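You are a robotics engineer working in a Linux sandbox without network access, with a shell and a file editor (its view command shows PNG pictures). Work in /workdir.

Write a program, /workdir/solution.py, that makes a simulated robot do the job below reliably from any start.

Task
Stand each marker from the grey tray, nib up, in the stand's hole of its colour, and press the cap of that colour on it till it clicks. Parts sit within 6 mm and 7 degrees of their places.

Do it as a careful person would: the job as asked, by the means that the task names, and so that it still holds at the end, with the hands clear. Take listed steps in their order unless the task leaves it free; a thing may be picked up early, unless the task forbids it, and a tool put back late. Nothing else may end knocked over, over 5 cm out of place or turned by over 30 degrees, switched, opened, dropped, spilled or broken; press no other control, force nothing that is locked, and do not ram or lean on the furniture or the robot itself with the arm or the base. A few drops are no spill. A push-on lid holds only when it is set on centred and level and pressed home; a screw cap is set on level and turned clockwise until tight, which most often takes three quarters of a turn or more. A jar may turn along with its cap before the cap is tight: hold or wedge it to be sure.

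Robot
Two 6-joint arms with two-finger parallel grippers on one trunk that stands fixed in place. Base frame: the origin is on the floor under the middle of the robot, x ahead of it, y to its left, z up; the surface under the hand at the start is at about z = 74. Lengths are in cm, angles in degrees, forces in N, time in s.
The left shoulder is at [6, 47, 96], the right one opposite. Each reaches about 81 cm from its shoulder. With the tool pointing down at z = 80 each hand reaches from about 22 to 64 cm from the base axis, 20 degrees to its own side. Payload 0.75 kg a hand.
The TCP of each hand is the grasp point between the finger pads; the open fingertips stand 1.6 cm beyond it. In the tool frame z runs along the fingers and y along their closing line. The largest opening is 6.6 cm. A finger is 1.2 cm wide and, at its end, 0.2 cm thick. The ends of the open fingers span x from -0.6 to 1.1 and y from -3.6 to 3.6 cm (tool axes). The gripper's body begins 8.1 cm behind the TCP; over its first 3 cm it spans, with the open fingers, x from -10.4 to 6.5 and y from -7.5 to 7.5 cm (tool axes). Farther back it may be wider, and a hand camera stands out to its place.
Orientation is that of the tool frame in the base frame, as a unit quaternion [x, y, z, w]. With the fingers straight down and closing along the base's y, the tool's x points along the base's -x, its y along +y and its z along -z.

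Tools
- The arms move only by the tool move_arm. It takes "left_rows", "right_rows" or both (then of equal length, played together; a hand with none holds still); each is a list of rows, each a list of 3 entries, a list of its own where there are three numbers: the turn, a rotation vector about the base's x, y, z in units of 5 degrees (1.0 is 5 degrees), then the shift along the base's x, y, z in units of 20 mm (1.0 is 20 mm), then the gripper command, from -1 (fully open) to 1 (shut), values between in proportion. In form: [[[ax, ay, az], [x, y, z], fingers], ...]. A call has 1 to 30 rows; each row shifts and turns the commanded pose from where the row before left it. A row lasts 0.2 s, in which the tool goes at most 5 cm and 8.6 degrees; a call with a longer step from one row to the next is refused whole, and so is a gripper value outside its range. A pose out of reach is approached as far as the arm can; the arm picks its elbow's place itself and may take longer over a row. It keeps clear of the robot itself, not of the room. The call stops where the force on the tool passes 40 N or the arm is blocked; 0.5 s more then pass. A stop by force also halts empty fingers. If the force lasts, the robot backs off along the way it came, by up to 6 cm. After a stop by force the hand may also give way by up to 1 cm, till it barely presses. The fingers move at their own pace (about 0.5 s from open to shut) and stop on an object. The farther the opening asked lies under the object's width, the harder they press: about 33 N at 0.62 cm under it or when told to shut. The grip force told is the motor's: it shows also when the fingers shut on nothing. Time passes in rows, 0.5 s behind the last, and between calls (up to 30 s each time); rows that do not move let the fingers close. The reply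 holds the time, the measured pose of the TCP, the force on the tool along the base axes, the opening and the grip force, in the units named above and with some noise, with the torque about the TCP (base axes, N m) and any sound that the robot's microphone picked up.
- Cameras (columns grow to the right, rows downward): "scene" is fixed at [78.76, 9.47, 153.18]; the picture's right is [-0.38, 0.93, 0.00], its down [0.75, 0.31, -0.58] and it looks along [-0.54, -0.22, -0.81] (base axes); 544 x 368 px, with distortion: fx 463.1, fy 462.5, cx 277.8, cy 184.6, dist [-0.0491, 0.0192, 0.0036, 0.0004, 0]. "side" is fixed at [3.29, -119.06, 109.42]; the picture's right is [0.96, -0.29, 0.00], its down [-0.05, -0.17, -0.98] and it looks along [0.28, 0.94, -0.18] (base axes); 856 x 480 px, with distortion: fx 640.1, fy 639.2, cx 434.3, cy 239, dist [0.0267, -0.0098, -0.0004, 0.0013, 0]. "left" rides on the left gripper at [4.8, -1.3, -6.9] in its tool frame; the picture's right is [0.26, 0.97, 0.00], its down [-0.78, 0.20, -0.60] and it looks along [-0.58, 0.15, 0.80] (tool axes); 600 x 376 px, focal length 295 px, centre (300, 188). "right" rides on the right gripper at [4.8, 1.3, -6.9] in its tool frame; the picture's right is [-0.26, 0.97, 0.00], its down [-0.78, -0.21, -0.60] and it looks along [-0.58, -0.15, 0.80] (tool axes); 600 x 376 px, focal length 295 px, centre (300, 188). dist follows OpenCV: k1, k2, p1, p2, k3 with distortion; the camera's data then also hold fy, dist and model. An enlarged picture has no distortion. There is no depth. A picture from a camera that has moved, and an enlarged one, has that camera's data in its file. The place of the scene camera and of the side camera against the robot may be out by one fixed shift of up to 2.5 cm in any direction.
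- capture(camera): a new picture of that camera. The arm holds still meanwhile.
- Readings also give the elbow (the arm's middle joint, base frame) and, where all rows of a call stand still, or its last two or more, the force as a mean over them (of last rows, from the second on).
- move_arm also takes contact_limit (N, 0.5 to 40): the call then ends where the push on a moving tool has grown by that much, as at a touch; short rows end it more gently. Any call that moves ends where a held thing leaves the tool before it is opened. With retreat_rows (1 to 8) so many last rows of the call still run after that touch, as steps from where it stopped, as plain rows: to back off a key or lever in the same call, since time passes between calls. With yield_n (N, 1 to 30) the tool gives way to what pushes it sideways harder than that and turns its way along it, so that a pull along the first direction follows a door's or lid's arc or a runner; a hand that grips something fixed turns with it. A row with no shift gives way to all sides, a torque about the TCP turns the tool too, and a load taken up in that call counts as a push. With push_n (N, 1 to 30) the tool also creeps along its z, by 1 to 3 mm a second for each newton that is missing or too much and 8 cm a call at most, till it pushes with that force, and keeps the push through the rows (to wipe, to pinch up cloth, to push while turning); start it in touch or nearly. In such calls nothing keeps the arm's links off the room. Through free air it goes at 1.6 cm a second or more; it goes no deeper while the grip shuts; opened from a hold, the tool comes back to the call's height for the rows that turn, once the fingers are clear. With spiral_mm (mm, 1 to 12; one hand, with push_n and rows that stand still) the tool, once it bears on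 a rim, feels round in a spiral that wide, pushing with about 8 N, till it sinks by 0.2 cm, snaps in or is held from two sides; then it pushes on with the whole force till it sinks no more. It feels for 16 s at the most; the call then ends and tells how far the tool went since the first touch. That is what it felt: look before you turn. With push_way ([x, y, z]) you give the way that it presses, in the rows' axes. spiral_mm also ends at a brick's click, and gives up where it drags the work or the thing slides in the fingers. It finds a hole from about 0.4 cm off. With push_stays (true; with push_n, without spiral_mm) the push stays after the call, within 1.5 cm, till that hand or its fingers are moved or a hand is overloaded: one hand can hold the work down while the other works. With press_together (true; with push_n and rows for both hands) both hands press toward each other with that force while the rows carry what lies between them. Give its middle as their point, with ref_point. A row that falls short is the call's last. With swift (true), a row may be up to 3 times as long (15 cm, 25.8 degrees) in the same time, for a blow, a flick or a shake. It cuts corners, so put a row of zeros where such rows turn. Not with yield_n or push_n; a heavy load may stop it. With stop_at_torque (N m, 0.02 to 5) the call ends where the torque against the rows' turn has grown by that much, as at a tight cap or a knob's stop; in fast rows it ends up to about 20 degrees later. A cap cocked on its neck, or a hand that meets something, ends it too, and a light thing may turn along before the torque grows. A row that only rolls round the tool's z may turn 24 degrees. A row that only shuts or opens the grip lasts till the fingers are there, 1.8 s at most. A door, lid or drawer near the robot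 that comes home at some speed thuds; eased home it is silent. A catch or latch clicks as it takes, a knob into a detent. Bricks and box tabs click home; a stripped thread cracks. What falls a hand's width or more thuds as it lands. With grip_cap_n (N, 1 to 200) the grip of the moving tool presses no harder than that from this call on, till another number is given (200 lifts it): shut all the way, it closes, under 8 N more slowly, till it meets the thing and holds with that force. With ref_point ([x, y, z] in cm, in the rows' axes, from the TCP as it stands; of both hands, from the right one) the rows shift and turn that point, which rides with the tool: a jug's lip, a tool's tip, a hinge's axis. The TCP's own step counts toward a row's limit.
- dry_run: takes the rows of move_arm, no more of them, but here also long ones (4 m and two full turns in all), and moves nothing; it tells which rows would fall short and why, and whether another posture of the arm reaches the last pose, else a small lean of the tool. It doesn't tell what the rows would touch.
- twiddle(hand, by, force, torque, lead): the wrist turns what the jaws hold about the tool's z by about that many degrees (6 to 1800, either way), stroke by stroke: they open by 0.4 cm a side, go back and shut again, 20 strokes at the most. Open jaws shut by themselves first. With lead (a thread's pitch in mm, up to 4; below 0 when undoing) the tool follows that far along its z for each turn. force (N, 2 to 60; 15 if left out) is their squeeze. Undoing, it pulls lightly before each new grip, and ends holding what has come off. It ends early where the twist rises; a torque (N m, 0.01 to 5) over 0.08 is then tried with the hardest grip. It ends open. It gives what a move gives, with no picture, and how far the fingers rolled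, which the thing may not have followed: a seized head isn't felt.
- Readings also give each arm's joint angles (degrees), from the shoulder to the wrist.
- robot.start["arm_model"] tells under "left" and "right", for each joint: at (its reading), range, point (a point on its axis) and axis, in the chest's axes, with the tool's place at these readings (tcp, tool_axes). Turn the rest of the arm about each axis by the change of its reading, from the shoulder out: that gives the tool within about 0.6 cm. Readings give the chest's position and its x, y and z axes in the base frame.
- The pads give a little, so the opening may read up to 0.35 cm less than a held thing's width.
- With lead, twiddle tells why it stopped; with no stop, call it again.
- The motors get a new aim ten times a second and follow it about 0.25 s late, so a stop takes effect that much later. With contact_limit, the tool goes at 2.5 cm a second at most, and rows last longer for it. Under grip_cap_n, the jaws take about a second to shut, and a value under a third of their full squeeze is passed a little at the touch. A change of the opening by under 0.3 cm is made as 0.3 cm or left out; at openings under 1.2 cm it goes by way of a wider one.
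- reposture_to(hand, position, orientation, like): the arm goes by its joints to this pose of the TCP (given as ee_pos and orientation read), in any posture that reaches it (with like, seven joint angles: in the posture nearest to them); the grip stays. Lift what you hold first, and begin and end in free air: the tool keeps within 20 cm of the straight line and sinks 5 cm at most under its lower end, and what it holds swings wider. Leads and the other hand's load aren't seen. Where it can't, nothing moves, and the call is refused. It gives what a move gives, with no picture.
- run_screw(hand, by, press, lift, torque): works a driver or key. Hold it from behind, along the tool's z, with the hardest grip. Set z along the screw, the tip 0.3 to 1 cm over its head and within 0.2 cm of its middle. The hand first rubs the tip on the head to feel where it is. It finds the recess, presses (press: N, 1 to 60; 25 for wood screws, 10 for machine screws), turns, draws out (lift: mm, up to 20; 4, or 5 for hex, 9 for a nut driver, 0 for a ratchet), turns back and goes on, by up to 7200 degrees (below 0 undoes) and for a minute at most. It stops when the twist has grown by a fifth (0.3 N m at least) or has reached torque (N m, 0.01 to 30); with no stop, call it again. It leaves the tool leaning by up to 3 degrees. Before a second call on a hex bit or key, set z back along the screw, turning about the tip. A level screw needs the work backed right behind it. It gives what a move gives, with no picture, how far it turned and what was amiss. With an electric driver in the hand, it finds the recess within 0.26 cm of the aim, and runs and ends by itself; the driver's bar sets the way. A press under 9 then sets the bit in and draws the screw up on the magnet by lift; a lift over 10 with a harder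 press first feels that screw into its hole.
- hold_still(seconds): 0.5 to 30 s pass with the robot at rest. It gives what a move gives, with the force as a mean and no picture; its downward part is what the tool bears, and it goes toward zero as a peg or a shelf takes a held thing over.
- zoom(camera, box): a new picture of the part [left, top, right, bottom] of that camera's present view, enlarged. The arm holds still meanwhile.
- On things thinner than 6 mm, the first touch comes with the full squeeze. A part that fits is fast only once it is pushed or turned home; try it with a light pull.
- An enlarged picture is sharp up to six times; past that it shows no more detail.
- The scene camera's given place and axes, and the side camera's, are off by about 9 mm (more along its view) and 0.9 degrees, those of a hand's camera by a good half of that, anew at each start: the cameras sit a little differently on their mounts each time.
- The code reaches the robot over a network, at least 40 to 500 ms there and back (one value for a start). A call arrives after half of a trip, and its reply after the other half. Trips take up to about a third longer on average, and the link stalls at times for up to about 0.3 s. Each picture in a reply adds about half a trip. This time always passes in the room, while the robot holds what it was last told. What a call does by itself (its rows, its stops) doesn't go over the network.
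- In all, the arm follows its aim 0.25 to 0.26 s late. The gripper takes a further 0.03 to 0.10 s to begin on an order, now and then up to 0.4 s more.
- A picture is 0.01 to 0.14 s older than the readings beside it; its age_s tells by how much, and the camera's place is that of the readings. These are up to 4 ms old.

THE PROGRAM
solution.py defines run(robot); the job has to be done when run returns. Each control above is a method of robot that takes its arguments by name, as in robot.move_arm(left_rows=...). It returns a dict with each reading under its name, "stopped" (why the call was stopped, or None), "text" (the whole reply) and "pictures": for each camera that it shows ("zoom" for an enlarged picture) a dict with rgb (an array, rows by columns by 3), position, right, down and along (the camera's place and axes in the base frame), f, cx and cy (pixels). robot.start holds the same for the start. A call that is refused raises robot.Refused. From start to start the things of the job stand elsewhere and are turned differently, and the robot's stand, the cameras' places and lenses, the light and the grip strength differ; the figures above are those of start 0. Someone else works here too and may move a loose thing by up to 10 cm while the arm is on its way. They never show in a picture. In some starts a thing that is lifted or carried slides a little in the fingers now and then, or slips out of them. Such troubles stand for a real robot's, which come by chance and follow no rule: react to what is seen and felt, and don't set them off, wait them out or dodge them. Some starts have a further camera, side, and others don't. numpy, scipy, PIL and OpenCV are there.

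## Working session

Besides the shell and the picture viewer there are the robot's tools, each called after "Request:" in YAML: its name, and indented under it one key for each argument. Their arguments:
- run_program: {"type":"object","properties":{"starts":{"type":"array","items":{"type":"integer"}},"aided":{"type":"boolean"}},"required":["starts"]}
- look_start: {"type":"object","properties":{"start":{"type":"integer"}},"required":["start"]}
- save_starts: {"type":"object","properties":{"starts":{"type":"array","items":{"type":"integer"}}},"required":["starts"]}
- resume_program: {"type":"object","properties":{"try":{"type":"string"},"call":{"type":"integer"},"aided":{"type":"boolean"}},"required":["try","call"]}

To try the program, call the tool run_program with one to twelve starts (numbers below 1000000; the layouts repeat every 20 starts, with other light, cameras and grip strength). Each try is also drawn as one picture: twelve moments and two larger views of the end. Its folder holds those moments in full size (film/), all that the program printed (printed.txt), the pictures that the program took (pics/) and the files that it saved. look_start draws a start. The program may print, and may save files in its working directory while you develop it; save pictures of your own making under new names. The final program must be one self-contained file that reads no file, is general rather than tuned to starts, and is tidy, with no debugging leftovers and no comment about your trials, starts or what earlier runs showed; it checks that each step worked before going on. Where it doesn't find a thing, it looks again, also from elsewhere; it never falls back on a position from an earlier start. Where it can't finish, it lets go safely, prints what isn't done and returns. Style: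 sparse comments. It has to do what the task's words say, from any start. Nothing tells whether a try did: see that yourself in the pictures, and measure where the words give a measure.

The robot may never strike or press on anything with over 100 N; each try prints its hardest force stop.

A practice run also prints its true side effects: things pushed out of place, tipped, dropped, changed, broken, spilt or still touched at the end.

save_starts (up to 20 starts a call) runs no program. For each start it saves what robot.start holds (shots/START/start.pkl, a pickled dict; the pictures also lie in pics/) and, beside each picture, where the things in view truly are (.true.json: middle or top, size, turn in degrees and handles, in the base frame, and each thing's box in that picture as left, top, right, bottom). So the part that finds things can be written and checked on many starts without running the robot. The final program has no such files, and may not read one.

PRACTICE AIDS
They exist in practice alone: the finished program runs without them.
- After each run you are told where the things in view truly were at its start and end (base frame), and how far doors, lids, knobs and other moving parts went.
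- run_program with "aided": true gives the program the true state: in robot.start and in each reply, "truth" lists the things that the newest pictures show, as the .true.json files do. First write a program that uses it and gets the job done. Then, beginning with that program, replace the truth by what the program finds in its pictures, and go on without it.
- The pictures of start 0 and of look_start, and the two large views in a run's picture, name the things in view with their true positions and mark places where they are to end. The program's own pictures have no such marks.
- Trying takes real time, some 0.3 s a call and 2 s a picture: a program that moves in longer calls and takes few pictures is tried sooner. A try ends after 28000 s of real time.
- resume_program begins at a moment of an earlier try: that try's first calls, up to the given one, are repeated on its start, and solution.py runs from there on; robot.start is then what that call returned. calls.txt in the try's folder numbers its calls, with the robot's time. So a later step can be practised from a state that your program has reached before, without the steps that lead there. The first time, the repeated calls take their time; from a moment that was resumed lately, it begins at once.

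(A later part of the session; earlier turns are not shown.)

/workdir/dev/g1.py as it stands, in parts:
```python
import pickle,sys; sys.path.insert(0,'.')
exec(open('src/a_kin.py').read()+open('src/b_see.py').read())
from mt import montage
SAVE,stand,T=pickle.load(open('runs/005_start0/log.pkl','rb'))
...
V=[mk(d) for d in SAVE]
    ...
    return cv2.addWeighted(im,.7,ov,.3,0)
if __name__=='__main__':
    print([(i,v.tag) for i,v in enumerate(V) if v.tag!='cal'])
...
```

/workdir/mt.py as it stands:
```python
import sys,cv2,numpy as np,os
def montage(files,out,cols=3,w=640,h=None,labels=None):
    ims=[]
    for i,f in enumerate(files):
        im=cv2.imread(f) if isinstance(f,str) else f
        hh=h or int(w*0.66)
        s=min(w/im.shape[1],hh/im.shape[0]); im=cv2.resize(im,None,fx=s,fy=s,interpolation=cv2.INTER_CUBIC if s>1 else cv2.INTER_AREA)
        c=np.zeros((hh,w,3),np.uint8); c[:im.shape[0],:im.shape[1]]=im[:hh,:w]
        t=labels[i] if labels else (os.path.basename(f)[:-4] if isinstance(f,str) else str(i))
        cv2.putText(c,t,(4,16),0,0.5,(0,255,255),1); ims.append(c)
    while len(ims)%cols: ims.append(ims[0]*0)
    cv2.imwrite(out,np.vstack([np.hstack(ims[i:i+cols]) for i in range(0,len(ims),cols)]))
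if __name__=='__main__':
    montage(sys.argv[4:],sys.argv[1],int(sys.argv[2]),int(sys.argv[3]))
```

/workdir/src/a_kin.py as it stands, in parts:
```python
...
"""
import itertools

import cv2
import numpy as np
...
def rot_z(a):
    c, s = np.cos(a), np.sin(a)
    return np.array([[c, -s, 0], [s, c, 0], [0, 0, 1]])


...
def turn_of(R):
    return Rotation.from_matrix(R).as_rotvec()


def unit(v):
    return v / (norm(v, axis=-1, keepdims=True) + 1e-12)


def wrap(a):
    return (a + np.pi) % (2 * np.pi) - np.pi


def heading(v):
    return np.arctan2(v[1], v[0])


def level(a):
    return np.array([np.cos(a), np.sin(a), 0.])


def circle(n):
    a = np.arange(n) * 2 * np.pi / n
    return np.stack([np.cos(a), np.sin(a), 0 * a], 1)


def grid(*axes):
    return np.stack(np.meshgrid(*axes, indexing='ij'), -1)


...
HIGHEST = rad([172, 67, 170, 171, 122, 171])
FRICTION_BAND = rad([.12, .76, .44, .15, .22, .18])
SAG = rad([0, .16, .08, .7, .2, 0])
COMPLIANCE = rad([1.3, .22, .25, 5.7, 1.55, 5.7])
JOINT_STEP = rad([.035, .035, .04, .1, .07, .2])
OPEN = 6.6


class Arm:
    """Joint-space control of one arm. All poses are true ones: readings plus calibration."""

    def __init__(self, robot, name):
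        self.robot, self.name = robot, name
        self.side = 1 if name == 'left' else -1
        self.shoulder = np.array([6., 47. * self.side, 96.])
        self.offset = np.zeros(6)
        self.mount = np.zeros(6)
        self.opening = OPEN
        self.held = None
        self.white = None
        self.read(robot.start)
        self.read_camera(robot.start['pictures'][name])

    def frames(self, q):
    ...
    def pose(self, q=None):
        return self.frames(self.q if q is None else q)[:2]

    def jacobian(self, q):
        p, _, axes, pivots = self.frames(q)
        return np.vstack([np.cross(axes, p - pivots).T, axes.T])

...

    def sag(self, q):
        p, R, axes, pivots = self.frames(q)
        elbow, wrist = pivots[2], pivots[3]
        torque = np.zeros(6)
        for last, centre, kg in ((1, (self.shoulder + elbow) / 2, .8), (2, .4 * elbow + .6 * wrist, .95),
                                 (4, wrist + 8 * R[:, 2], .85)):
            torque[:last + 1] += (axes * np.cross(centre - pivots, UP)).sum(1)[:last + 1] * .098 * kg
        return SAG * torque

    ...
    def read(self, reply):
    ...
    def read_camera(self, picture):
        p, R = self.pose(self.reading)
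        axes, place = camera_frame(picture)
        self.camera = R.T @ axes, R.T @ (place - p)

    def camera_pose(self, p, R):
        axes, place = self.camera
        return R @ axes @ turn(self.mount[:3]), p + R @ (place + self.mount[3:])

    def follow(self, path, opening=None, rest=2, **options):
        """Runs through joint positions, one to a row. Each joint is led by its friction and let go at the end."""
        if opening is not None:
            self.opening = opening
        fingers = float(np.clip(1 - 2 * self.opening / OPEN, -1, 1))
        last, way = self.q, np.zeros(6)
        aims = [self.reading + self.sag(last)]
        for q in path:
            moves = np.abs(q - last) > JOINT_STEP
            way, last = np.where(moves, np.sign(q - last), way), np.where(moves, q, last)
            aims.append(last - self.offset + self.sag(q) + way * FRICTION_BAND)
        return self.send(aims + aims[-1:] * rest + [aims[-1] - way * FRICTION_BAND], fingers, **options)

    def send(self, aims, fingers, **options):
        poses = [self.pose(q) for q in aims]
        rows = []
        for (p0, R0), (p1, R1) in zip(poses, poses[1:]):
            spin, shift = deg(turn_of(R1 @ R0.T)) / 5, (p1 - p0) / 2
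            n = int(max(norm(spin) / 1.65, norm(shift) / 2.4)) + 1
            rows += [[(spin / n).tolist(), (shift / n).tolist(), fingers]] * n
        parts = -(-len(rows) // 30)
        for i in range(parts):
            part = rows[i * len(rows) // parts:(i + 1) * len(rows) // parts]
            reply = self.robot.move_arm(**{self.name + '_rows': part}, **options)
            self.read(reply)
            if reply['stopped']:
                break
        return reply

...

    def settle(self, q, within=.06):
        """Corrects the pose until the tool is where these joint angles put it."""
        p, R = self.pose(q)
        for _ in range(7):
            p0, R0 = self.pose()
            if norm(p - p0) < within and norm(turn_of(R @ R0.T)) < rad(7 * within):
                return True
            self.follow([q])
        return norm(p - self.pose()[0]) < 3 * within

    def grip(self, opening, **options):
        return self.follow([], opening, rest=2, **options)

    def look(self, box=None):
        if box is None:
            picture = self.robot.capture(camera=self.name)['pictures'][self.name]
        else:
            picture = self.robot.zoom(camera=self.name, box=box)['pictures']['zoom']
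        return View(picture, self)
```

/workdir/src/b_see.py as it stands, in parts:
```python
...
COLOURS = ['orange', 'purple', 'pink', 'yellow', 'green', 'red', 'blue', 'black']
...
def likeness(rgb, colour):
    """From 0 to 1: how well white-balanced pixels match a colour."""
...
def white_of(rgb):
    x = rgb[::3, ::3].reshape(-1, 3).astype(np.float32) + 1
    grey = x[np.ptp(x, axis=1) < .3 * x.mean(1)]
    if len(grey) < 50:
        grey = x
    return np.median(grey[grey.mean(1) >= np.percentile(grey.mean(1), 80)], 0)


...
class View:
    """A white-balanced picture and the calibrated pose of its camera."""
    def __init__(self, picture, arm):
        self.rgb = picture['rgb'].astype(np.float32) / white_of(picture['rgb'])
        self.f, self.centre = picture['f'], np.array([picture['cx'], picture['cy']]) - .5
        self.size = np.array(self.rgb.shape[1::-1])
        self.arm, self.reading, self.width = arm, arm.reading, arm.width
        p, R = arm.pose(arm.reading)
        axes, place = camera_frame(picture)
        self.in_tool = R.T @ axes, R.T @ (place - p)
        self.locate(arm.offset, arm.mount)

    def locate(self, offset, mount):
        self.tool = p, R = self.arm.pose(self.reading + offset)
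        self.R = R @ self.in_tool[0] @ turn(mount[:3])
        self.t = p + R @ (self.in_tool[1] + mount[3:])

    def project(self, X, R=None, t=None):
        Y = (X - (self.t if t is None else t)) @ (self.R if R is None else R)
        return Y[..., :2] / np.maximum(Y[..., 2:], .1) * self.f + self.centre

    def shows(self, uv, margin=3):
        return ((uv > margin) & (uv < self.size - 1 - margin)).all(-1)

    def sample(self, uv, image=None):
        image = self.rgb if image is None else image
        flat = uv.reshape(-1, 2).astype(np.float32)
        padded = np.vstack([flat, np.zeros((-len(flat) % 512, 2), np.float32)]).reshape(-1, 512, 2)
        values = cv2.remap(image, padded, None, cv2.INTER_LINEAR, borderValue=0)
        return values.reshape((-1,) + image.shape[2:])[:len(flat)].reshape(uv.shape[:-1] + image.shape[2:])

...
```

View /workdir/view/a.png

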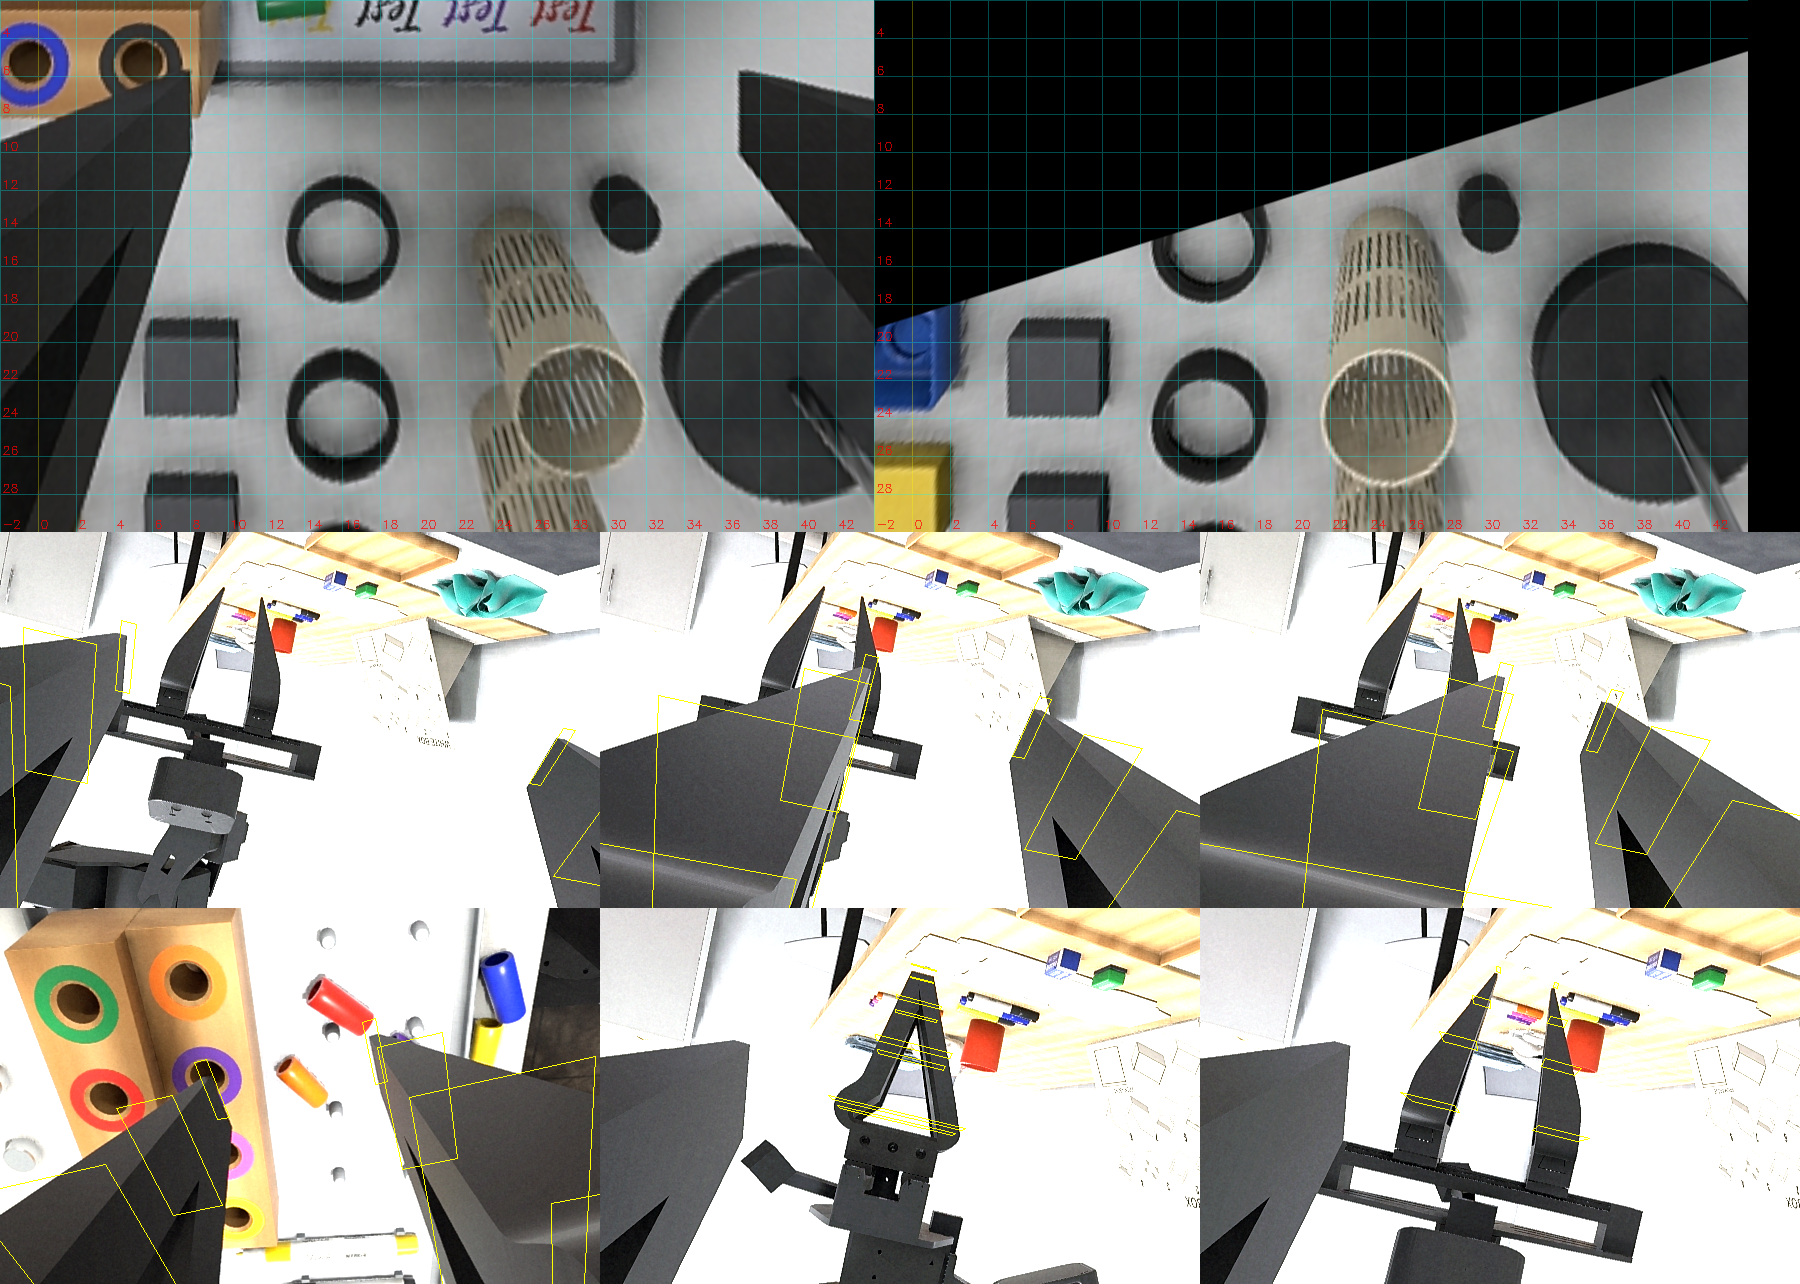

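```bash
cd /workdir && python3 - <<'E'
s=open('src/a_kin.py').read()
a=s.index("    def follow(self"); b=s.index("    def send(self")
s=s[:a]+'''    def follow(self, path, opening=None, rest=2, lead=1., touching=False, **options):
        """Runs through joint positions, one to a row. Each joint is led by its friction and let go at the end."""
        if opening is not None:
            self.opening = opening
        last, way = self.q, np.zeros(6)
        aim = self.aim
        aims = [aim + SAG * self.load(last)]
        for q in path:
            moves = np.abs(q - last) > JOINT_STEP
            way, last = np.where(moves, np.sign(q - last), way), np.where(moves, q, last)
            aim, load = np.where(moves, q - self.offset, aim), self.load(q)
            slack = lead * way * (FRICTION + LOAD_FRICTION * np.abs(load))
            aims.append(aim + SAG * load + slack)
        reply = self.send(aims + aims[-1:] * rest + [aim + SAG * self.load(last)], **options)
        self.aim = self.reading if reply['stopped'] else aim + (0 if touching else .5) * np.abs(way) * (self.reading - aim)
        return reply

'''+s[b:]
s=s.replace("def send(self, aims, fingers, **options):\n","def send(self, aims, **options):\n        fingers = float(np.clip(1 - 2 * self.opening / OPEN, -1, 1))\n")
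s=s.replace("def sag(self, q):","def load(self, q):").replace("return SAG * torque","return torque")
s=s.replace("FRICTION_BAND = rad([.12, .76, .44, .15, .22, .18])\nSAG = rad([0, .16, .08, .7, .2, 0])","FRICTION, LOAD_FRICTION = rad([.12, .2, .42, .2, .2, .25]), rad([0, .07, 0, 0, 0, 0])\nSAG = rad([0, .135, .08, 1.2, .2, 0])")
s=s.replace("        self.read(robot.start)\n","        self.read(robot.start)\n        self.aim = self.reading\n")
a=s.index("    def settle(self"); b=s.index("    def grip(self")
s=s[:a]+'''    def settle(self, p, R, point=np.zeros(3), within=.1, tries=7):
        """Corrects the pose until that point of the tool is in place, moving as few joints as will do."""
        for left in range(tries, -1, -1):
            p0, R0 = self.pose()
            miss = np.r_[p + R @ point - p0 - R0 @ point, 3 * turn_of(R @ R0.T)]
            if norm(miss) < within or not left:
                return norm(miss) < 3 * within
            J = self.jacobian(self.q, point) * np.repeat([1, 3], 3)[:, None]
            scatter = (JOINT_SCATTER * norm(J, axis=0)) ** 2
            steps = [np.linalg.lstsq(np.vstack([J * used, np.eye(6)]), np.r_[miss, np.zeros(6)], rcond=None)[0]
                     for used in itertools.product((0, 1), repeat=6)]
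            step = min(steps, key=lambda s: norm(J @ s - miss) ** 2 + (scatter @ (np.abs(s) > 1e-6) if s.any() else 9))
            self.follow([self.q + step], lead=.85)

'''+s[b:]
s=s.replace("""    def jacobian(self, q):
        p, _, axes, pivots = self.frames(q)
        return np.vstack([np.cross(axes, p - pivots).T, axes.T])""","""    def jacobian(self, q, point=np.zeros(3)):
        p, R, axes, pivots = self.frames(q)
        return np.vstack([np.cross(axes, p + R @ point - pivots).T, axes.T])""")
s=s.replace("JOINT_STEP = rad([.035, .035, .04, .1, .07, .2])","JOINT_STEP, JOINT_SCATTER = rad([.03, .03, .04, .08, .06, .15]), rad([.07, .12, .18, .22, .16, .25])")
s=s.replace("return self.follow([], opening, rest=2, **options)","return self.follow([], opening, rest=1, **options)")
a=s.index("    def look(self")
s=s[:a]+'''    def look(self, at=None, span=None):
        """A picture from the hand's camera, enlarged to show span cm around a point if one is given."""
        if at is None:
            picture = self.robot.capture(camera=self.name)['pictures'][self.name]
            self.white = white_of(picture['rgb'])
            return View(picture, self)
        R, t = self.camera_pose(*self.pose())
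        f, middle, size = self.lens
        ray = (at - t) @ R
        half = size / 2 * np.clip(span * f / ray[2] / size[1], 1 / 5, 1)
        pixel = np.clip(ray[:2] / ray[2] * f + middle, half, size - half)
        box = np.round(np.r_[pixel - half, pixel + half]).astype(int).tolist()
        return View(self.robot.zoom(camera=self.name, box=box)['pictures']['zoom'], self)
'''
s=s.replace("""        self.camera = R.T @ axes, R.T @ (place - p)
""","""        self.camera = R.T @ axes, R.T @ (place - p)
        self.lens = picture['f'], np.array([picture['cx'], picture['cy']]), np.array(picture['rgb'].shape[1::-1])
        self.white = white_of(picture['rgb'])
""").replace("        self.white = None\n","        self.other = None\n")
open('src/a_kin.py','w').write(s)
s=open('src/b_see.py').read()
s=s.replace("picture['rgb'].astype(np.float32) / white_of(picture['rgb'])","picture['rgb'].astype(np.float32) / arm.white")
open('src/b_see.py','w').write(s)
E
cat > dev/g5.py <<'E'
exec(open('dev/g1.py').read().split("if __name__")[0])
montage([np.clip(V[i].rgb[...,::-1]*190,0,255).astype(np.uint8) for i in (18,19,21,22,23,24,25,26,34)],'view/a.png',3,600,376,labels=[str(i) for i in (18,19,21,22,23,24,25,26,34)])
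E
python3 dev/g5.py; ls runs/005_start0/pics | head -80 | tr '\n' ' '
```

```text
000_left.json 000_left.png 000_right.json 000_right.png 000_scene.json 000_scene.png 000_side.json 000_side.png 003_left.json 003_left.png 004_right.json 004_right.png 010_left.json 010_left.png 012_left.json 012_left.png 015_left.json 015_left.png 019_left.json 019_left.png 021_left.json 021_left.png 024_left.json 024_left.png 027_left.json 027_left.png 031_left.json 031_left.png 034_left.json 034_left.png 038_right.json 038_right.png 040_right.json 040_right.png 043_right.json 043_right.png 046_right.json 046_right.png 048_right.json 048_right.png 051_right.json 051_right.png 054_right.json 054_right.png 058_right.json 058_right.png 062_right.json 062_right.png 070_right.json 070_right.png 071_zoom.json 071_zoom.png 078_right.json 078_right.png 079_zoom.json 079_zoom.png 086_right.json 086_right.png 087_zoom.json 087_zoom.png 094_right.json 094_right.png 095_zoom.json 095_zoom.png 102_right.json 102_right.png 103_zoom.json 103_zoom.png 110_right.json 110_right.png 111_zoom.json 111_zoom.png 118_right.json 118_right.png 119_zoom.json 119_zoom.png 125_right.json 125_right.png 126_zoom.json 126_zoom.png 
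```

View /workdir/view/a.png

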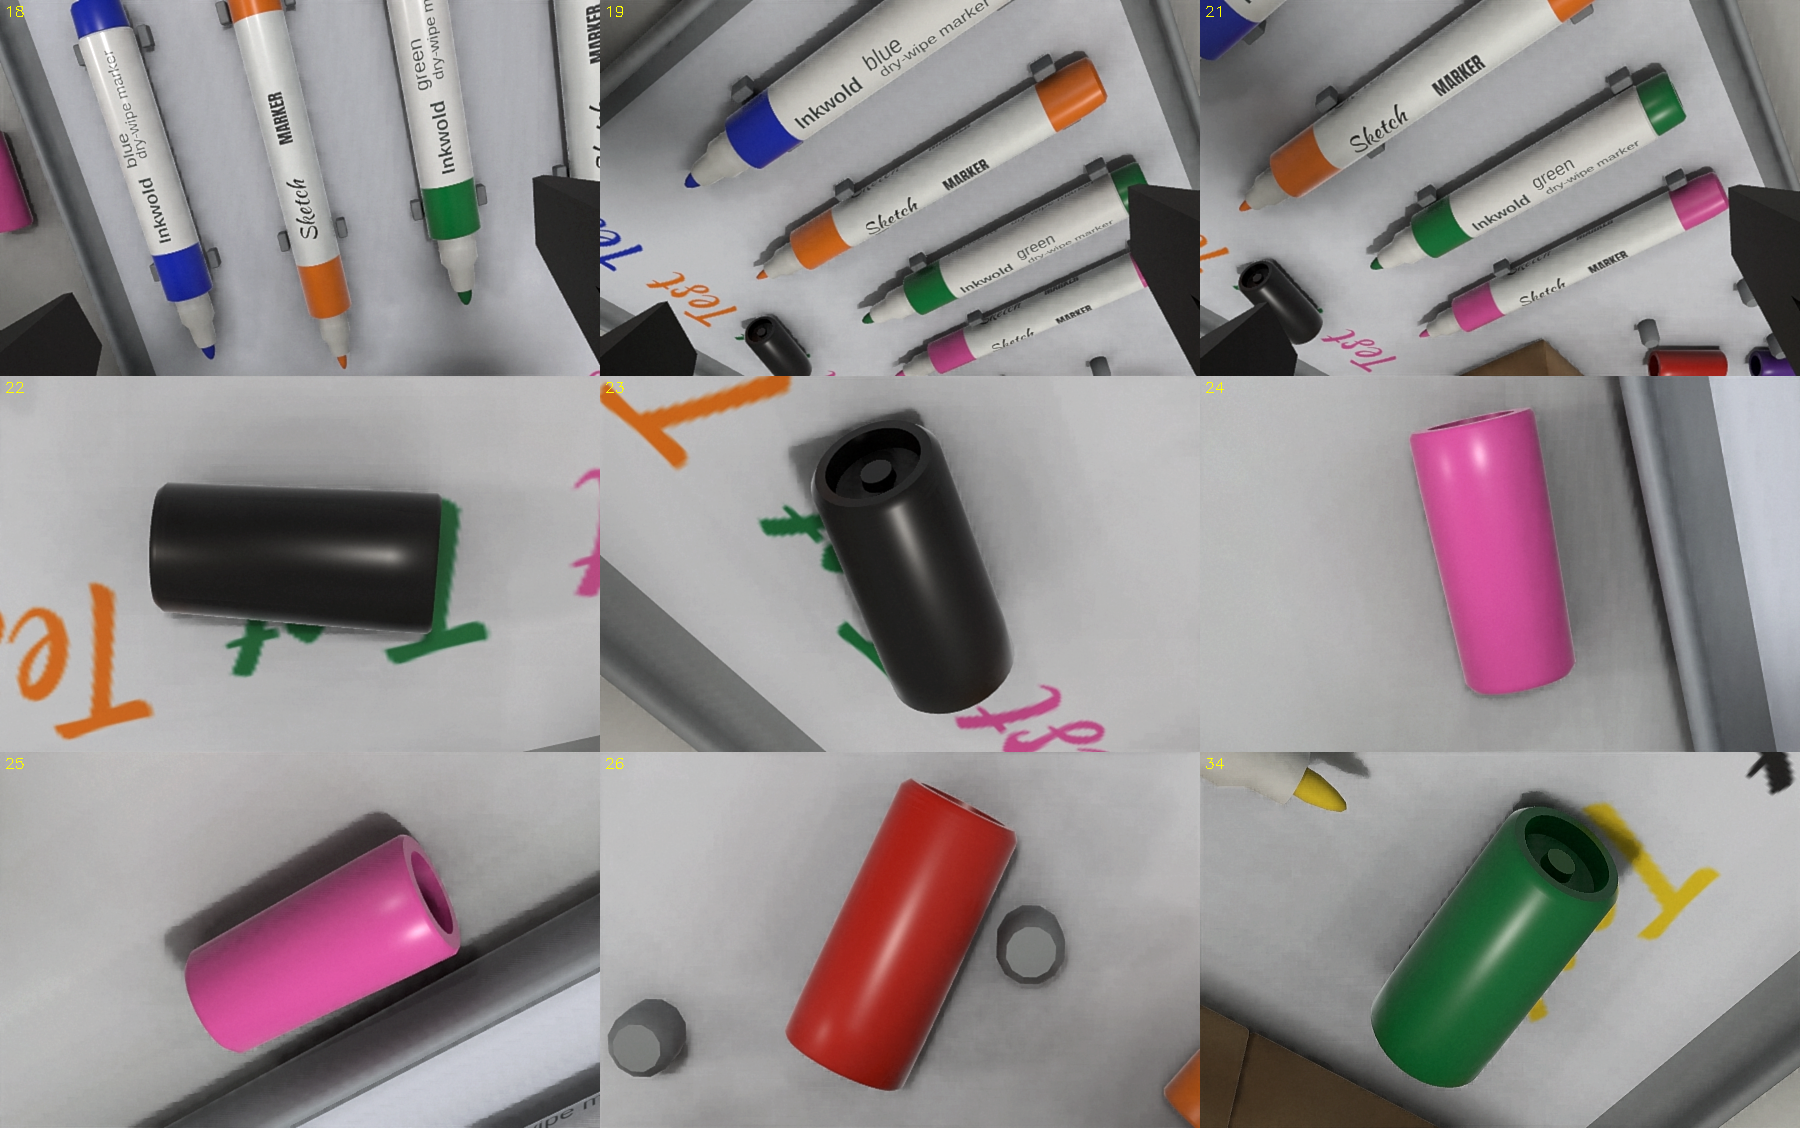

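```bash
cd /workdir && cat > dev/z1.py <<'E'
import cv2,json,glob,numpy as np,os
d='runs/005_start0/pics/'
for z in sorted(glob.glob(d+'*_zoom.png'))[:14]:
    n=int(os.path.basename(z)[:3]); f=[x for x in glob.glob(d+f'{n-1:03d}_*.png') if 'zoom' not in x]
    if not f: continue
    A=cv2.imread(f[0]); B=cv2.imread(z); ja=json.load(open(f[0][:-3]+'json')); jb=json.load(open(z[:-3]+'json'))
    k=jb['f']/ja['f']; M=np.float32([[k,0,jb['cx']-k*ja['cx']],[0,k,jb['cy']-k*ja['cy']]])
    W=cv2.warpAffine(A,M,B.shape[1::-1]); print(n,round(k,2),(B.reshape(-1,3).mean(0)/W.reshape(-1,3).mean(0)).round(3),B.reshape(-1,3).mean(0).round(),np.abs(B.astype(int)-W).mean().round(1))
print(jb)
E
python3 dev/z1.py
cat > src/c_parts.py <<'E'


# ---------------------------------------------------------------- markers and caps

# Length, radius and coloured bands of the sketch and the whiteboard kind. A band is a list of
# (place along the axis, radius); the axis points up when the part is in its place.
SHAPES = {
    'marker': [(13., .74, [[(2.65, .74), (4.55, .74)], [(-6.5, .68), (-5., .73)], [(6.05, .17), (6.5, .1)]]),
               (11.6, .8, [[(1.75, .8), (3.5, .8)], [(-5.8, .72), (-5.05, .75)], [(5.3, .23), (5.78, .14)]])],
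    'cap': [(3.15, .75, [[(-1.575, .75), (1.42, .69), (1.575, .57)]]),
            (3.45, .82, [[(-1.725, .82), (1.575, .76), (1.725, .66)]])]}


class Part:
    def __init__(self, kind, colour):
        self.kind, self.colour, self.name = kind, colour, colour + ' ' + kind
        self.length, self.radius, self.bands = SHAPES[kind][COLOURS.index(colour) // 4]
        self.centre = self.axis = None
        self.placed = False

    def at(self, s):
        return self.centre + s * self.axis

    def outline(self, centre, axis, view, bands, gap):
        """Points round the coloured bands as this camera sees them: places on the axis, offsets from it, pixel normals."""
        places, offsets, tangents, outward = [], [], [], []
        for band in bands:
            s, r = np.array(band).T
            eye = unit(view.t - centre - s.mean() * axis)
            across = unit(np.cross(axis, eye))
            front = np.cross(across, axis)
            run = np.cumsum(np.r_[0, np.hypot(np.diff(s), np.diff(r))])
            t = np.linspace(.08, run[-1] - .08, int(run[-1] / gap) + 2)
            slope = np.interp(t + .02, run, np.c_[s, r] @ [1, 1j]) - np.interp(t - .02, run, np.c_[s, r] @ [1, 1j])
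            for way in (across, -across):
                places.append(np.interp(t, run, s))
                offsets.append(np.outer(np.interp(t, run, r), way))
                tangents.append(np.outer(slope.real, axis) + np.outer(slope.imag, way))
                outward.append(np.tile(way, (len(t), 1)))
            for end, sign in ((0, -1), (-1, 1)):
                shows_face = abs(s[end]) > self.length / 2 - .1 and sign * axis @ eye > 0
                bulge = -front if shows_face else front
                a = np.linspace(.6, np.pi - .6, int(2 * r[end] / gap) + 1)
                places.append(np.full(len(a), s[end]))
                offsets.append(r[end] * (np.outer(np.cos(a), across) + np.outer(np.sin(a), bulge)))
                tangents.append(np.outer(-np.sin(a), across) + np.outer(np.cos(a), bulge))
                outward.append(np.tile(sign * axis, (len(a), 1)))
        places, offsets = np.concatenate(places)[:, None], np.vstack(offsets)
        X = centre + places * axis + offsets
        uv = view.project(X)
        normals = unit(view.project(X + .01 * unit(np.vstack(tangents))) - uv)[:, ::-1] * [1, -1]
        normals *= np.sign(((view.project(X + .01 * np.vstack(outward)) - uv) * normals).sum(1))[:, None]
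        return places, offsets, normals

    def match(self, views, starts, shifts, bands):
        """Tries each (centre, axis) with each shift. Gives the best score, from 0 to 1, and its pose."""
        best = -1, None, None
        for centre, axis in starts:
            contrast = seen = 0
            for view in views:
                places, offsets, normals = self.outline(centre, axis, view, bands, .5)
                uv = view.project(centre + places * axis + offsets + shifts[:, None])
                step = normals * .22 * view.scale(centre)
                paint, clear = view.paint(self.colour), view.clear(uv)
                contrast = contrast + clear * (view.sample(uv - step, paint) - view.sample(uv + step, paint))
                seen = seen + clear
            scores = (contrast / np.maximum(seen, 1)).mean(1)
            if scores.max() > best[0]:
                best = scores.max(), centre + shifts[scores.argmax()], axis
        return best

    def fit(self, views, centre, axis, prior, bands=None):
        """Refines a pose on the edges of the coloured bands. prior(centre, axis) gives further misses in sigmas."""
        for reach in (.45, .25, .14, .12):
            found, shown = [], 0
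            for view in views:
                places, offsets, normals = self.outline(centre, axis, view, bands or self.bands, .12)
                uv = view.project(centre + places * axis + offsets)
                scale = view.scale(centre + places * axis)
                pixels, good, _ = view.edges(uv, normals, self.colour, max(2, reach * scale.mean()))
                clear = view.clear(uv)
                good &= clear & view.clear(pixels)
                shown += clear.sum()
                found.append([view] + [x[good] for x in (places, offsets, normals, pixels, np.hypot(.5, .025 * scale))])
            basis = np.linalg.svd(axis[None])[2][1:]

            def misses(x):
                c, a = centre + x[:3], unit(axis + x[3:5] @ basis)
                edges = [((v.project(c + s * a + off + shift @ v.R.T[:2]) - uv) * n).sum(1) / sigma
                         for (v, s, off, n, uv, sigma), shift in zip(found, x[5:].reshape(-1, 2))]
                return np.concatenate([soften(e, 1 + 4 * reach) for e in edges] + [2 * prior(c, a), x[5:] / .04])
            result = least_squares(misses, np.zeros(5 + 2 * len(views)), xtol=1e-3, ftol=1e-3, max_nfev=15)
            centre, axis = centre + result.x[:3], unit(axis + result.x[3:5] @ basis)
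        support = np.exp(-.5 * result.fun[:sum(len(f[1]) for f in found)] ** 2).sum()
        return Fit(centre, axis, support / max(shown, 20), support)


Fit = namedtuple('Fit', 'centre axis quality support')


def soften(miss, scale):
    return scale * np.sign(miss) * np.sqrt(np.log1p((miss / scale) ** 2))
E
python3 - <<'E'
s=open('/workdir/src/a_kin.py').read()
s=s.replace("import itertools\n","import itertools\nfrom collections import namedtuple\n")
s=s.replace("OPEN = 6.6\n","""OPEN = 6.6
# Sections of a finger: z, least and greatest x, and its inner and outer face counted from the opening.
FINGER = np.array([[1.55, -.15, .95, 0, .2], [0, -.65, 1.35, .1, .9], [-2, -1.5, 1.9, .3, 1.9],
                   [-5, -2.7, 3.1, .6, 2.9], [-7.7, -2.2, 2.2, .6, 2.9]])


def finger_corners(width, side):
    return np.array([[(x, side * (width / 2 + y), z) for x, y in ((x0, y0), (x1, y0), (x1, y1), (x0, y1))]
                     for z, x0, x1, y0, y1 in FINGER])
""")
open('/workdir/src/a_kin.py','w').write(s)
s=open('/workdir/src/b_see.py').read()
s=s.replace("""        self.locate(arm.offset, arm.mount)

""","""        self.locate(arm.offset, arm.mount)
        self.paints = {}
        self.free = np.ones(self.rgb.shape[:2], np.uint8)
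        for hand in (arm, arm.other):
            self.cover_fingers(*hand.pose(), hand.width)

    def cover_fingers(self, p, R, width):
        for side in (1, -1):
            corners = p + finger_corners(width, side) @ R.T
            for X in map(np.vstack, zip(corners, corners[1:])):
                if ((X - self.t) @ self.R)[:, 2].min() > .3:
                    hull = cv2.convexHull(np.int32(np.clip(self.project(X), -2e4, 2e4)))
                    cv2.fillConvexPoly(self.free, hull, 0)
                    cv2.polylines(self.free, [hull], True, 0, 3 + int(.2 * self.scale(p)))

""")
s=s.replace("""    def sample(self""","""    def clear(self, uv):
        return self.shows(uv) & (self.sample(uv, self.free) > 0)

    def scale(self, X):
        return self.f / np.maximum((X - self.t) @ self.R[:, 2], 1)

    def paint(self, colour):
        if colour not in self.paints:
            self.paints[colour] = likeness(self.rgb, colour)
        return self.paints[colour]

    def sample(self""")
open('/workdir/src/b_see.py','w').write(s)
E
cat > dev/f1.py <<'E'
import time
src=open('dev/g1.py').read().split("if __name__")[0].replace("open('src/b_see.py').read()","open('src/b_see.py').read()+open('src/c_parts.py').read()"); exec(src)
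np.set_printoptions(precision=2,suppress=True,linewidth=190)
for v in V:
    v.paints={}; v.free=np.ones(v.rgb.shape[:2],np.uint8); v.cover_fingers(*v.tool,v.width)
def draw(v,part,f):
    im=np.clip(v.rgb[...,::-1]*190,0,255).astype(np.uint8).copy(); im[v.free==0,0]=120
    s,o,n=part.outline(f.centre,f.axis,v,part.bands,.12)
    for u in v.project(f.centre+s*f.axis+o): cv2.circle(im,(int(u[0]*8),int(u[1]*8)),8,(255,255,0),-1,cv2.LINE_AA,3)
    return im
if __name__=='__main__':
  ims=[]
  for i,v in enumerate(V):
    if v.tag not in T: continue
    w=v.tag.split(); part=Part(w[-1],w[0]); t=T[v.tag]; c=np.array(t['centre']); a=level(rad(t['yaw']+(90 if w[-1]=='marker' else 0)))
    t0=time.time(); sc,c0,a0=part.match([v],[(c,rot_z(rad(d))@a) for d in (-6,0,6)],grid(*[np.arange(-1,1.1,.25)]*2,[0]).reshape(-1,3),part.bands[:2])
    prior=lambda C,A: np.r_[(C[2]-c[2])/.15,A[2]/.03]
    f=part.fit([v],c0+[.1,.1,0],rot_z(.05)@a0,prior); g=part.fit([v],c0,-a0,prior)
    print(i,v.tag,round(sc,2),f.centre-c,round(deg(wrap(heading(f.axis)-heading(a))),1),round(deg(f.axis[2]),1),round(f.quality,2),round(g.quality,2),round(time.time()-t0,2))
    ims.append(draw(v,part,f))
  montage([ims[i] for i in (0,1,3,4,5,6,7,8,12)],'view/a.png',3,600,376)
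E
python3 dev/f1.py
```

```text
71 2.2 [0.771 0.771 0.771] [104. 105. 107.] 31.5
79 2.2 [0.779 0.78  0.78 ] [110. 112. 115.] 32.2
87 2.2 [0.793 0.794 0.794] [122. 125. 128.] 32.7
95 2.2 [0.904 0.904 0.905] [116. 118. 122.] 15.0
103 5.0 [0.821 0.826 0.825] [130. 134. 137.] 29.1
111 5.0 [0.942 0.945 0.947] [134. 137. 141.] 9.8
119 5.0 [0.898 0.899 0.902] [111. 109. 125.] 12.9
126 5.0 [0.853 0.855 0.859] [109. 107. 123.] 20.3
134 5.0 [0.874 0.874 0.878] [121. 124. 143.] 19.2
142 5.0 [0.873 0.875 0.88 ] [100. 102. 119.] 16.2
160 2.2 [0.776 0.776 0.776] [119. 121. 120.] 36.1
167 2.2 [0.801 0.802 0.802] [120. 121. 121.] 31.0
175 5.0 [0.911 0.917 0.914] [109. 119. 110.] 14.0
191 3.0 [0.828 0.831 0.834] [ 88.  99. 102.] 20.8
{'position': [35.52, 24.07, 105.5], 'right': [0.905, 0.3176, -0.2831], 'down': [0.228, 0.1999, 0.9529], 'along': [0.3592, -0.9269, 0.1084], 'f': 883.8, 'cx': 409.1, 'cy': 364.9, 'age_s': 0.088}
18 orange sketch marker 0.4 [-0.12 -0.15 -0.39] -1.4 -1.7 0.52 0.0 0.05
19 orange sketch marker 0.82 [-0.07  0.38 -0.07] 2.4 -1.3 0.5 0.06 0.04
20 green whiteboard marker 0.53 [-0.08 -0.04 -0.43] -0.4 -2.6 0.62 0.1 0.04
21 green whiteboard marker 0.87 [-0.04  0.3  -0.06] 2.2 -2.8 0.57 0.06 0.03
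22 black cap 0.97 [-0.12 -0.04 -0.03] 0.1 0.2 0.9 0.69 0.03
23 black cap 1.0 [-0.11  0.1   0.03] 0.0 -0.5 0.8 0.67 0.03
24 pink cap 1.0 [-0.1  -0.04 -0.1 ] 3.3 -0.7 0.92 0.61 0.04
25 pink cap 1.0 [-0.01  0.31 -0.05] 2.9 -1.0 0.68 0.56 0.03
26 red cap 1.0 [-0.03 -0.03 -0.22] -0.0 2.1 0.82 0.71 0.03
27 red cap 1.0 [ 0.02  0.33 -0.13] -1.8 -2.7 0.82 0.57 0.04
32 purple sketch marker 0.59 [ 0.02  0.06 -0.48] 0.3 -1.7 0.59 0.0 0.04
33 purple sketch marker 0.87 [ 0.05 -0.23 -0.11] -1.9 -2.3 0.55 0.05 0.04
34 green cap 0.97 [ 0.15 -0.43 -0.18] 0.8 -0.1 0.76 0.71 0.03
```

View /workdir/view/a.png

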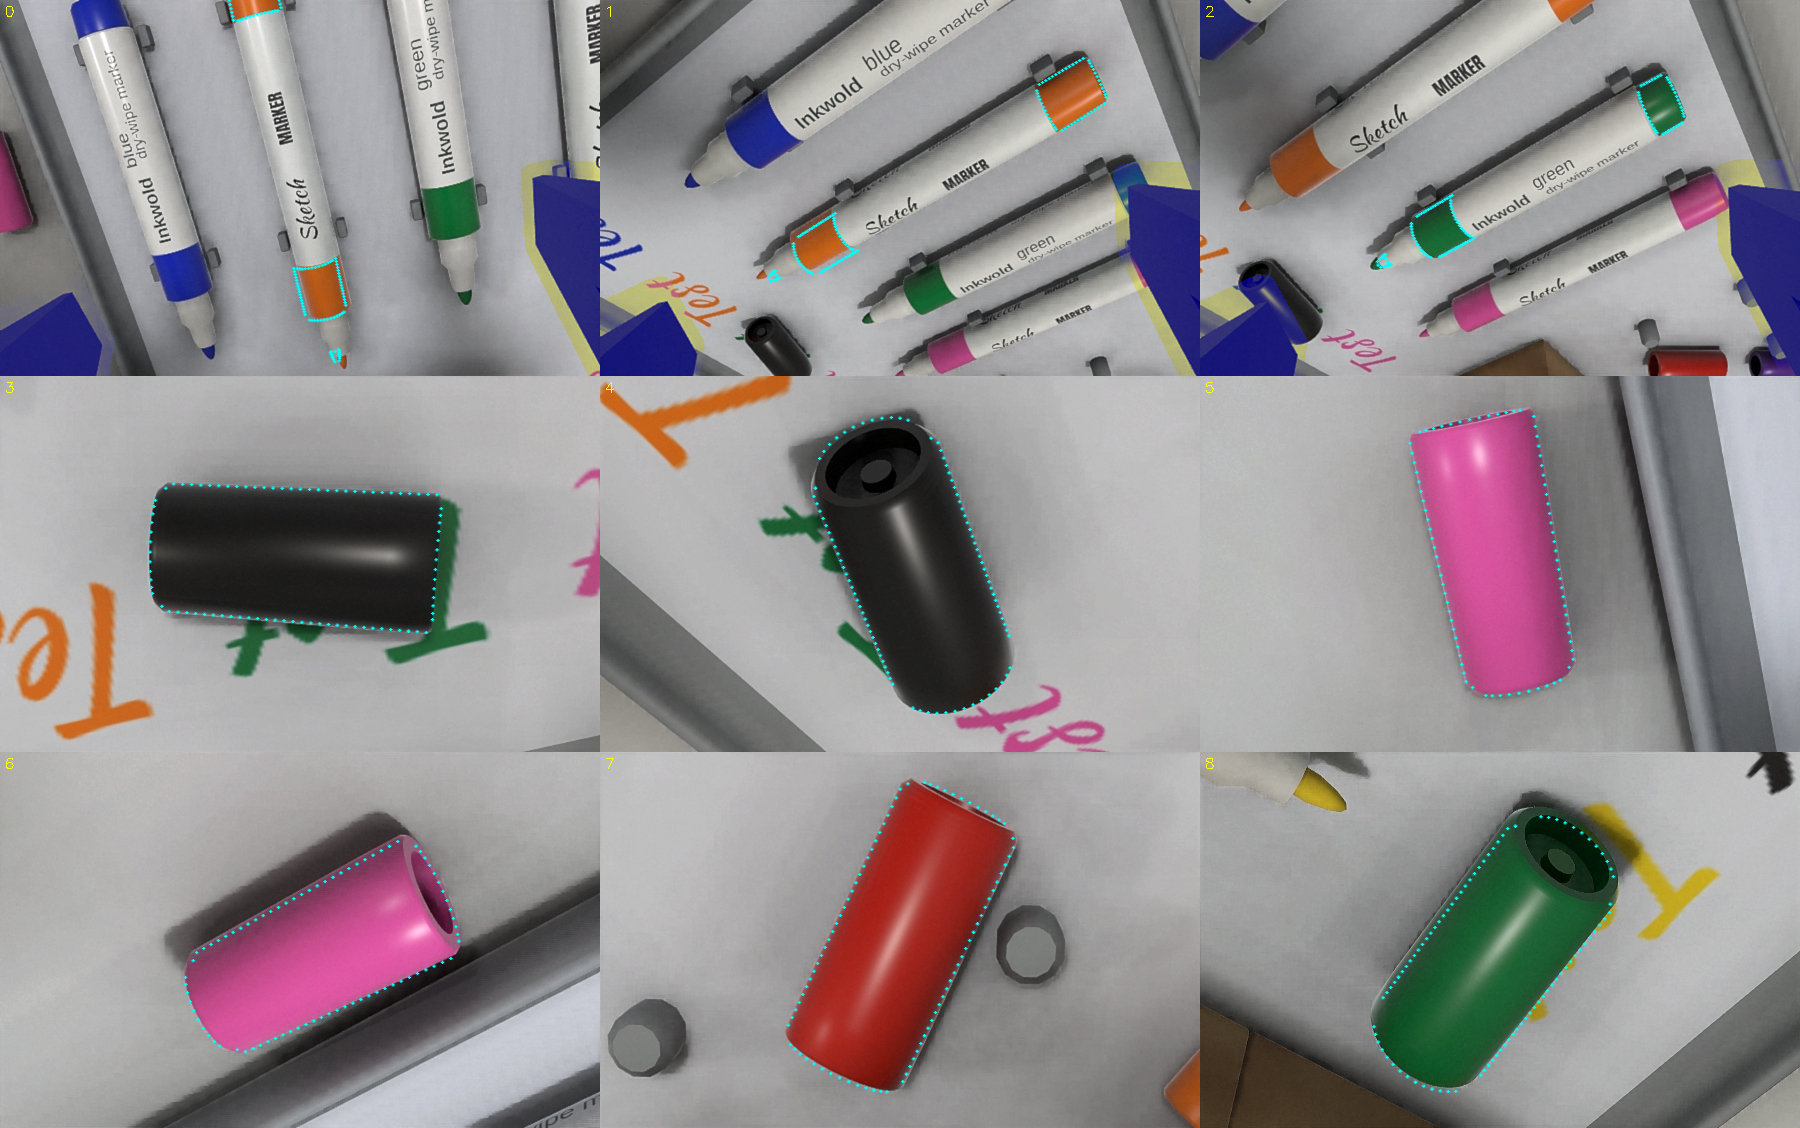

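```bash
cd /workdir && cat > dev/f2.py <<'E'
exec(open('dev/f1.py').read().split("if __name__=='__main__':\n  ims")[0])
def prof(i,p0,p1):
    v=V[i]; t=np.linspace(0,1,16)[:,None]; uv=np.array(p0)*(1-t)+np.array(p1)*t
    rgb=v.sample(uv); hsv=cv2.cvtColor(rgb[None],cv2.COLOR_RGB2HSV)[0]
    print(i,'len',round(norm(np.array(p1)-p0),1)); print(' h',hsv[:,0].round().astype(int)); print(' s',hsv[:,1]); print(' v',hsv[:,2])
prof(25,(300,157),(286,130)); prof(25,(340,245),(354,272)); prof(34,(258,160),(234,142)); prof(34,(330,235),(354,253)); prof(23,(252,200),(224,210)); prof(19,(215,238),(205,220))
ims=[cv2.resize(np.clip(V[i].rgb[y:y+70,x:x+100,::-1]*230,0,255).astype(np.uint8),None,fx=4.5,fy=4.5,interpolation=cv2.INTER_NEAREST) for i,x,y in((25,240,110),(34,200,110),(23,190,150),(19,170,205))]
cv2.imwrite('view/a.png',np.hstack(ims))
E
python3 dev/f2.py
```

```text
25 len 30.4
 h [331 330 330 331 331 332 331 334 332 340 344 349 357 354 354   0]
 s [0.56 0.56 0.56 0.53 0.52 0.49 0.45 0.42 0.29 0.26 0.18 0.18 0.16 0.17 0.14 0.12]
 v [0.71 0.69 0.67 0.67 0.66 0.63 0.61 0.58 0.61 0.31 0.29 0.29 0.29 0.28 0.28 0.29]
25 len 30.4
 h [327 327 327 328 329 331 344 332   2 349 330 355   8   2   0   0]
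 s [0.6  0.6  0.58 0.56 0.48 0.29 0.04 0.03 0.02 0.07 0.06 0.14 0.12 0.12 0.13 0.05]
 v [1.15 1.13 1.11 1.08 1.02 0.63 0.46 0.4  0.28 0.24 0.21 0.19 0.16 0.13 0.12 0.13]
34 len 30.0
 h [140 138 139 137 138 137 137 133 135 131   0 270 213 112 120 150]
 s [0.6  0.55 0.53 0.49 0.45 0.39 0.32 0.22 0.12 0.04 0.   0.01 0.01 0.01 0.   0.02]
 v [0.43 0.43 0.42 0.42 0.43 0.41 0.43 0.46 0.59 0.44 0.39 0.57 0.59 0.6  0.61 0.61]
34 len 30.0
 h [140 138 138 136 135 135 134  97  53  65  80 136 144 173 225 120]
 s [0.68 0.66 0.64 0.62 0.55 0.48 0.38 0.2  0.09 0.04 0.02 0.01 0.01 0.01 0.   0.01]
 v [0.48 0.46 0.45 0.44 0.44 0.44 0.45 0.59 0.79 0.81 0.81 0.8  0.82 0.81 0.82 0.83]
23 len 29.7
 h [ 30 318 315  41 300   0  87 236 297  37 339 279 120 133 338  60]
 s [0.07 0.01 0.01 0.01 0.   0.   0.02 0.01 0.01 0.01 0.   0.01 0.01 0.01 0.01 0.01]
 v [0.19 0.23 0.31 0.48 0.59 0.58 0.64 0.7  0.78 0.86 0.87 0.88 0.88 0.89 0.89 0.89]
19 len 20.6
 h [ 24  23  23  23  22  21  21  20  19  19  17  17  18  14  11 320]
 s [0.83 0.8  0.81 0.8  0.77 0.73 0.7  0.68 0.66 0.62 0.54 0.47 0.37 0.24 0.18 0.08]
 v [0.87 0.86 0.82 0.81 0.8  0.79 0.77 0.74 0.7  0.65 0.62 0.59 0.6  0.57 0.32 0.27]
```

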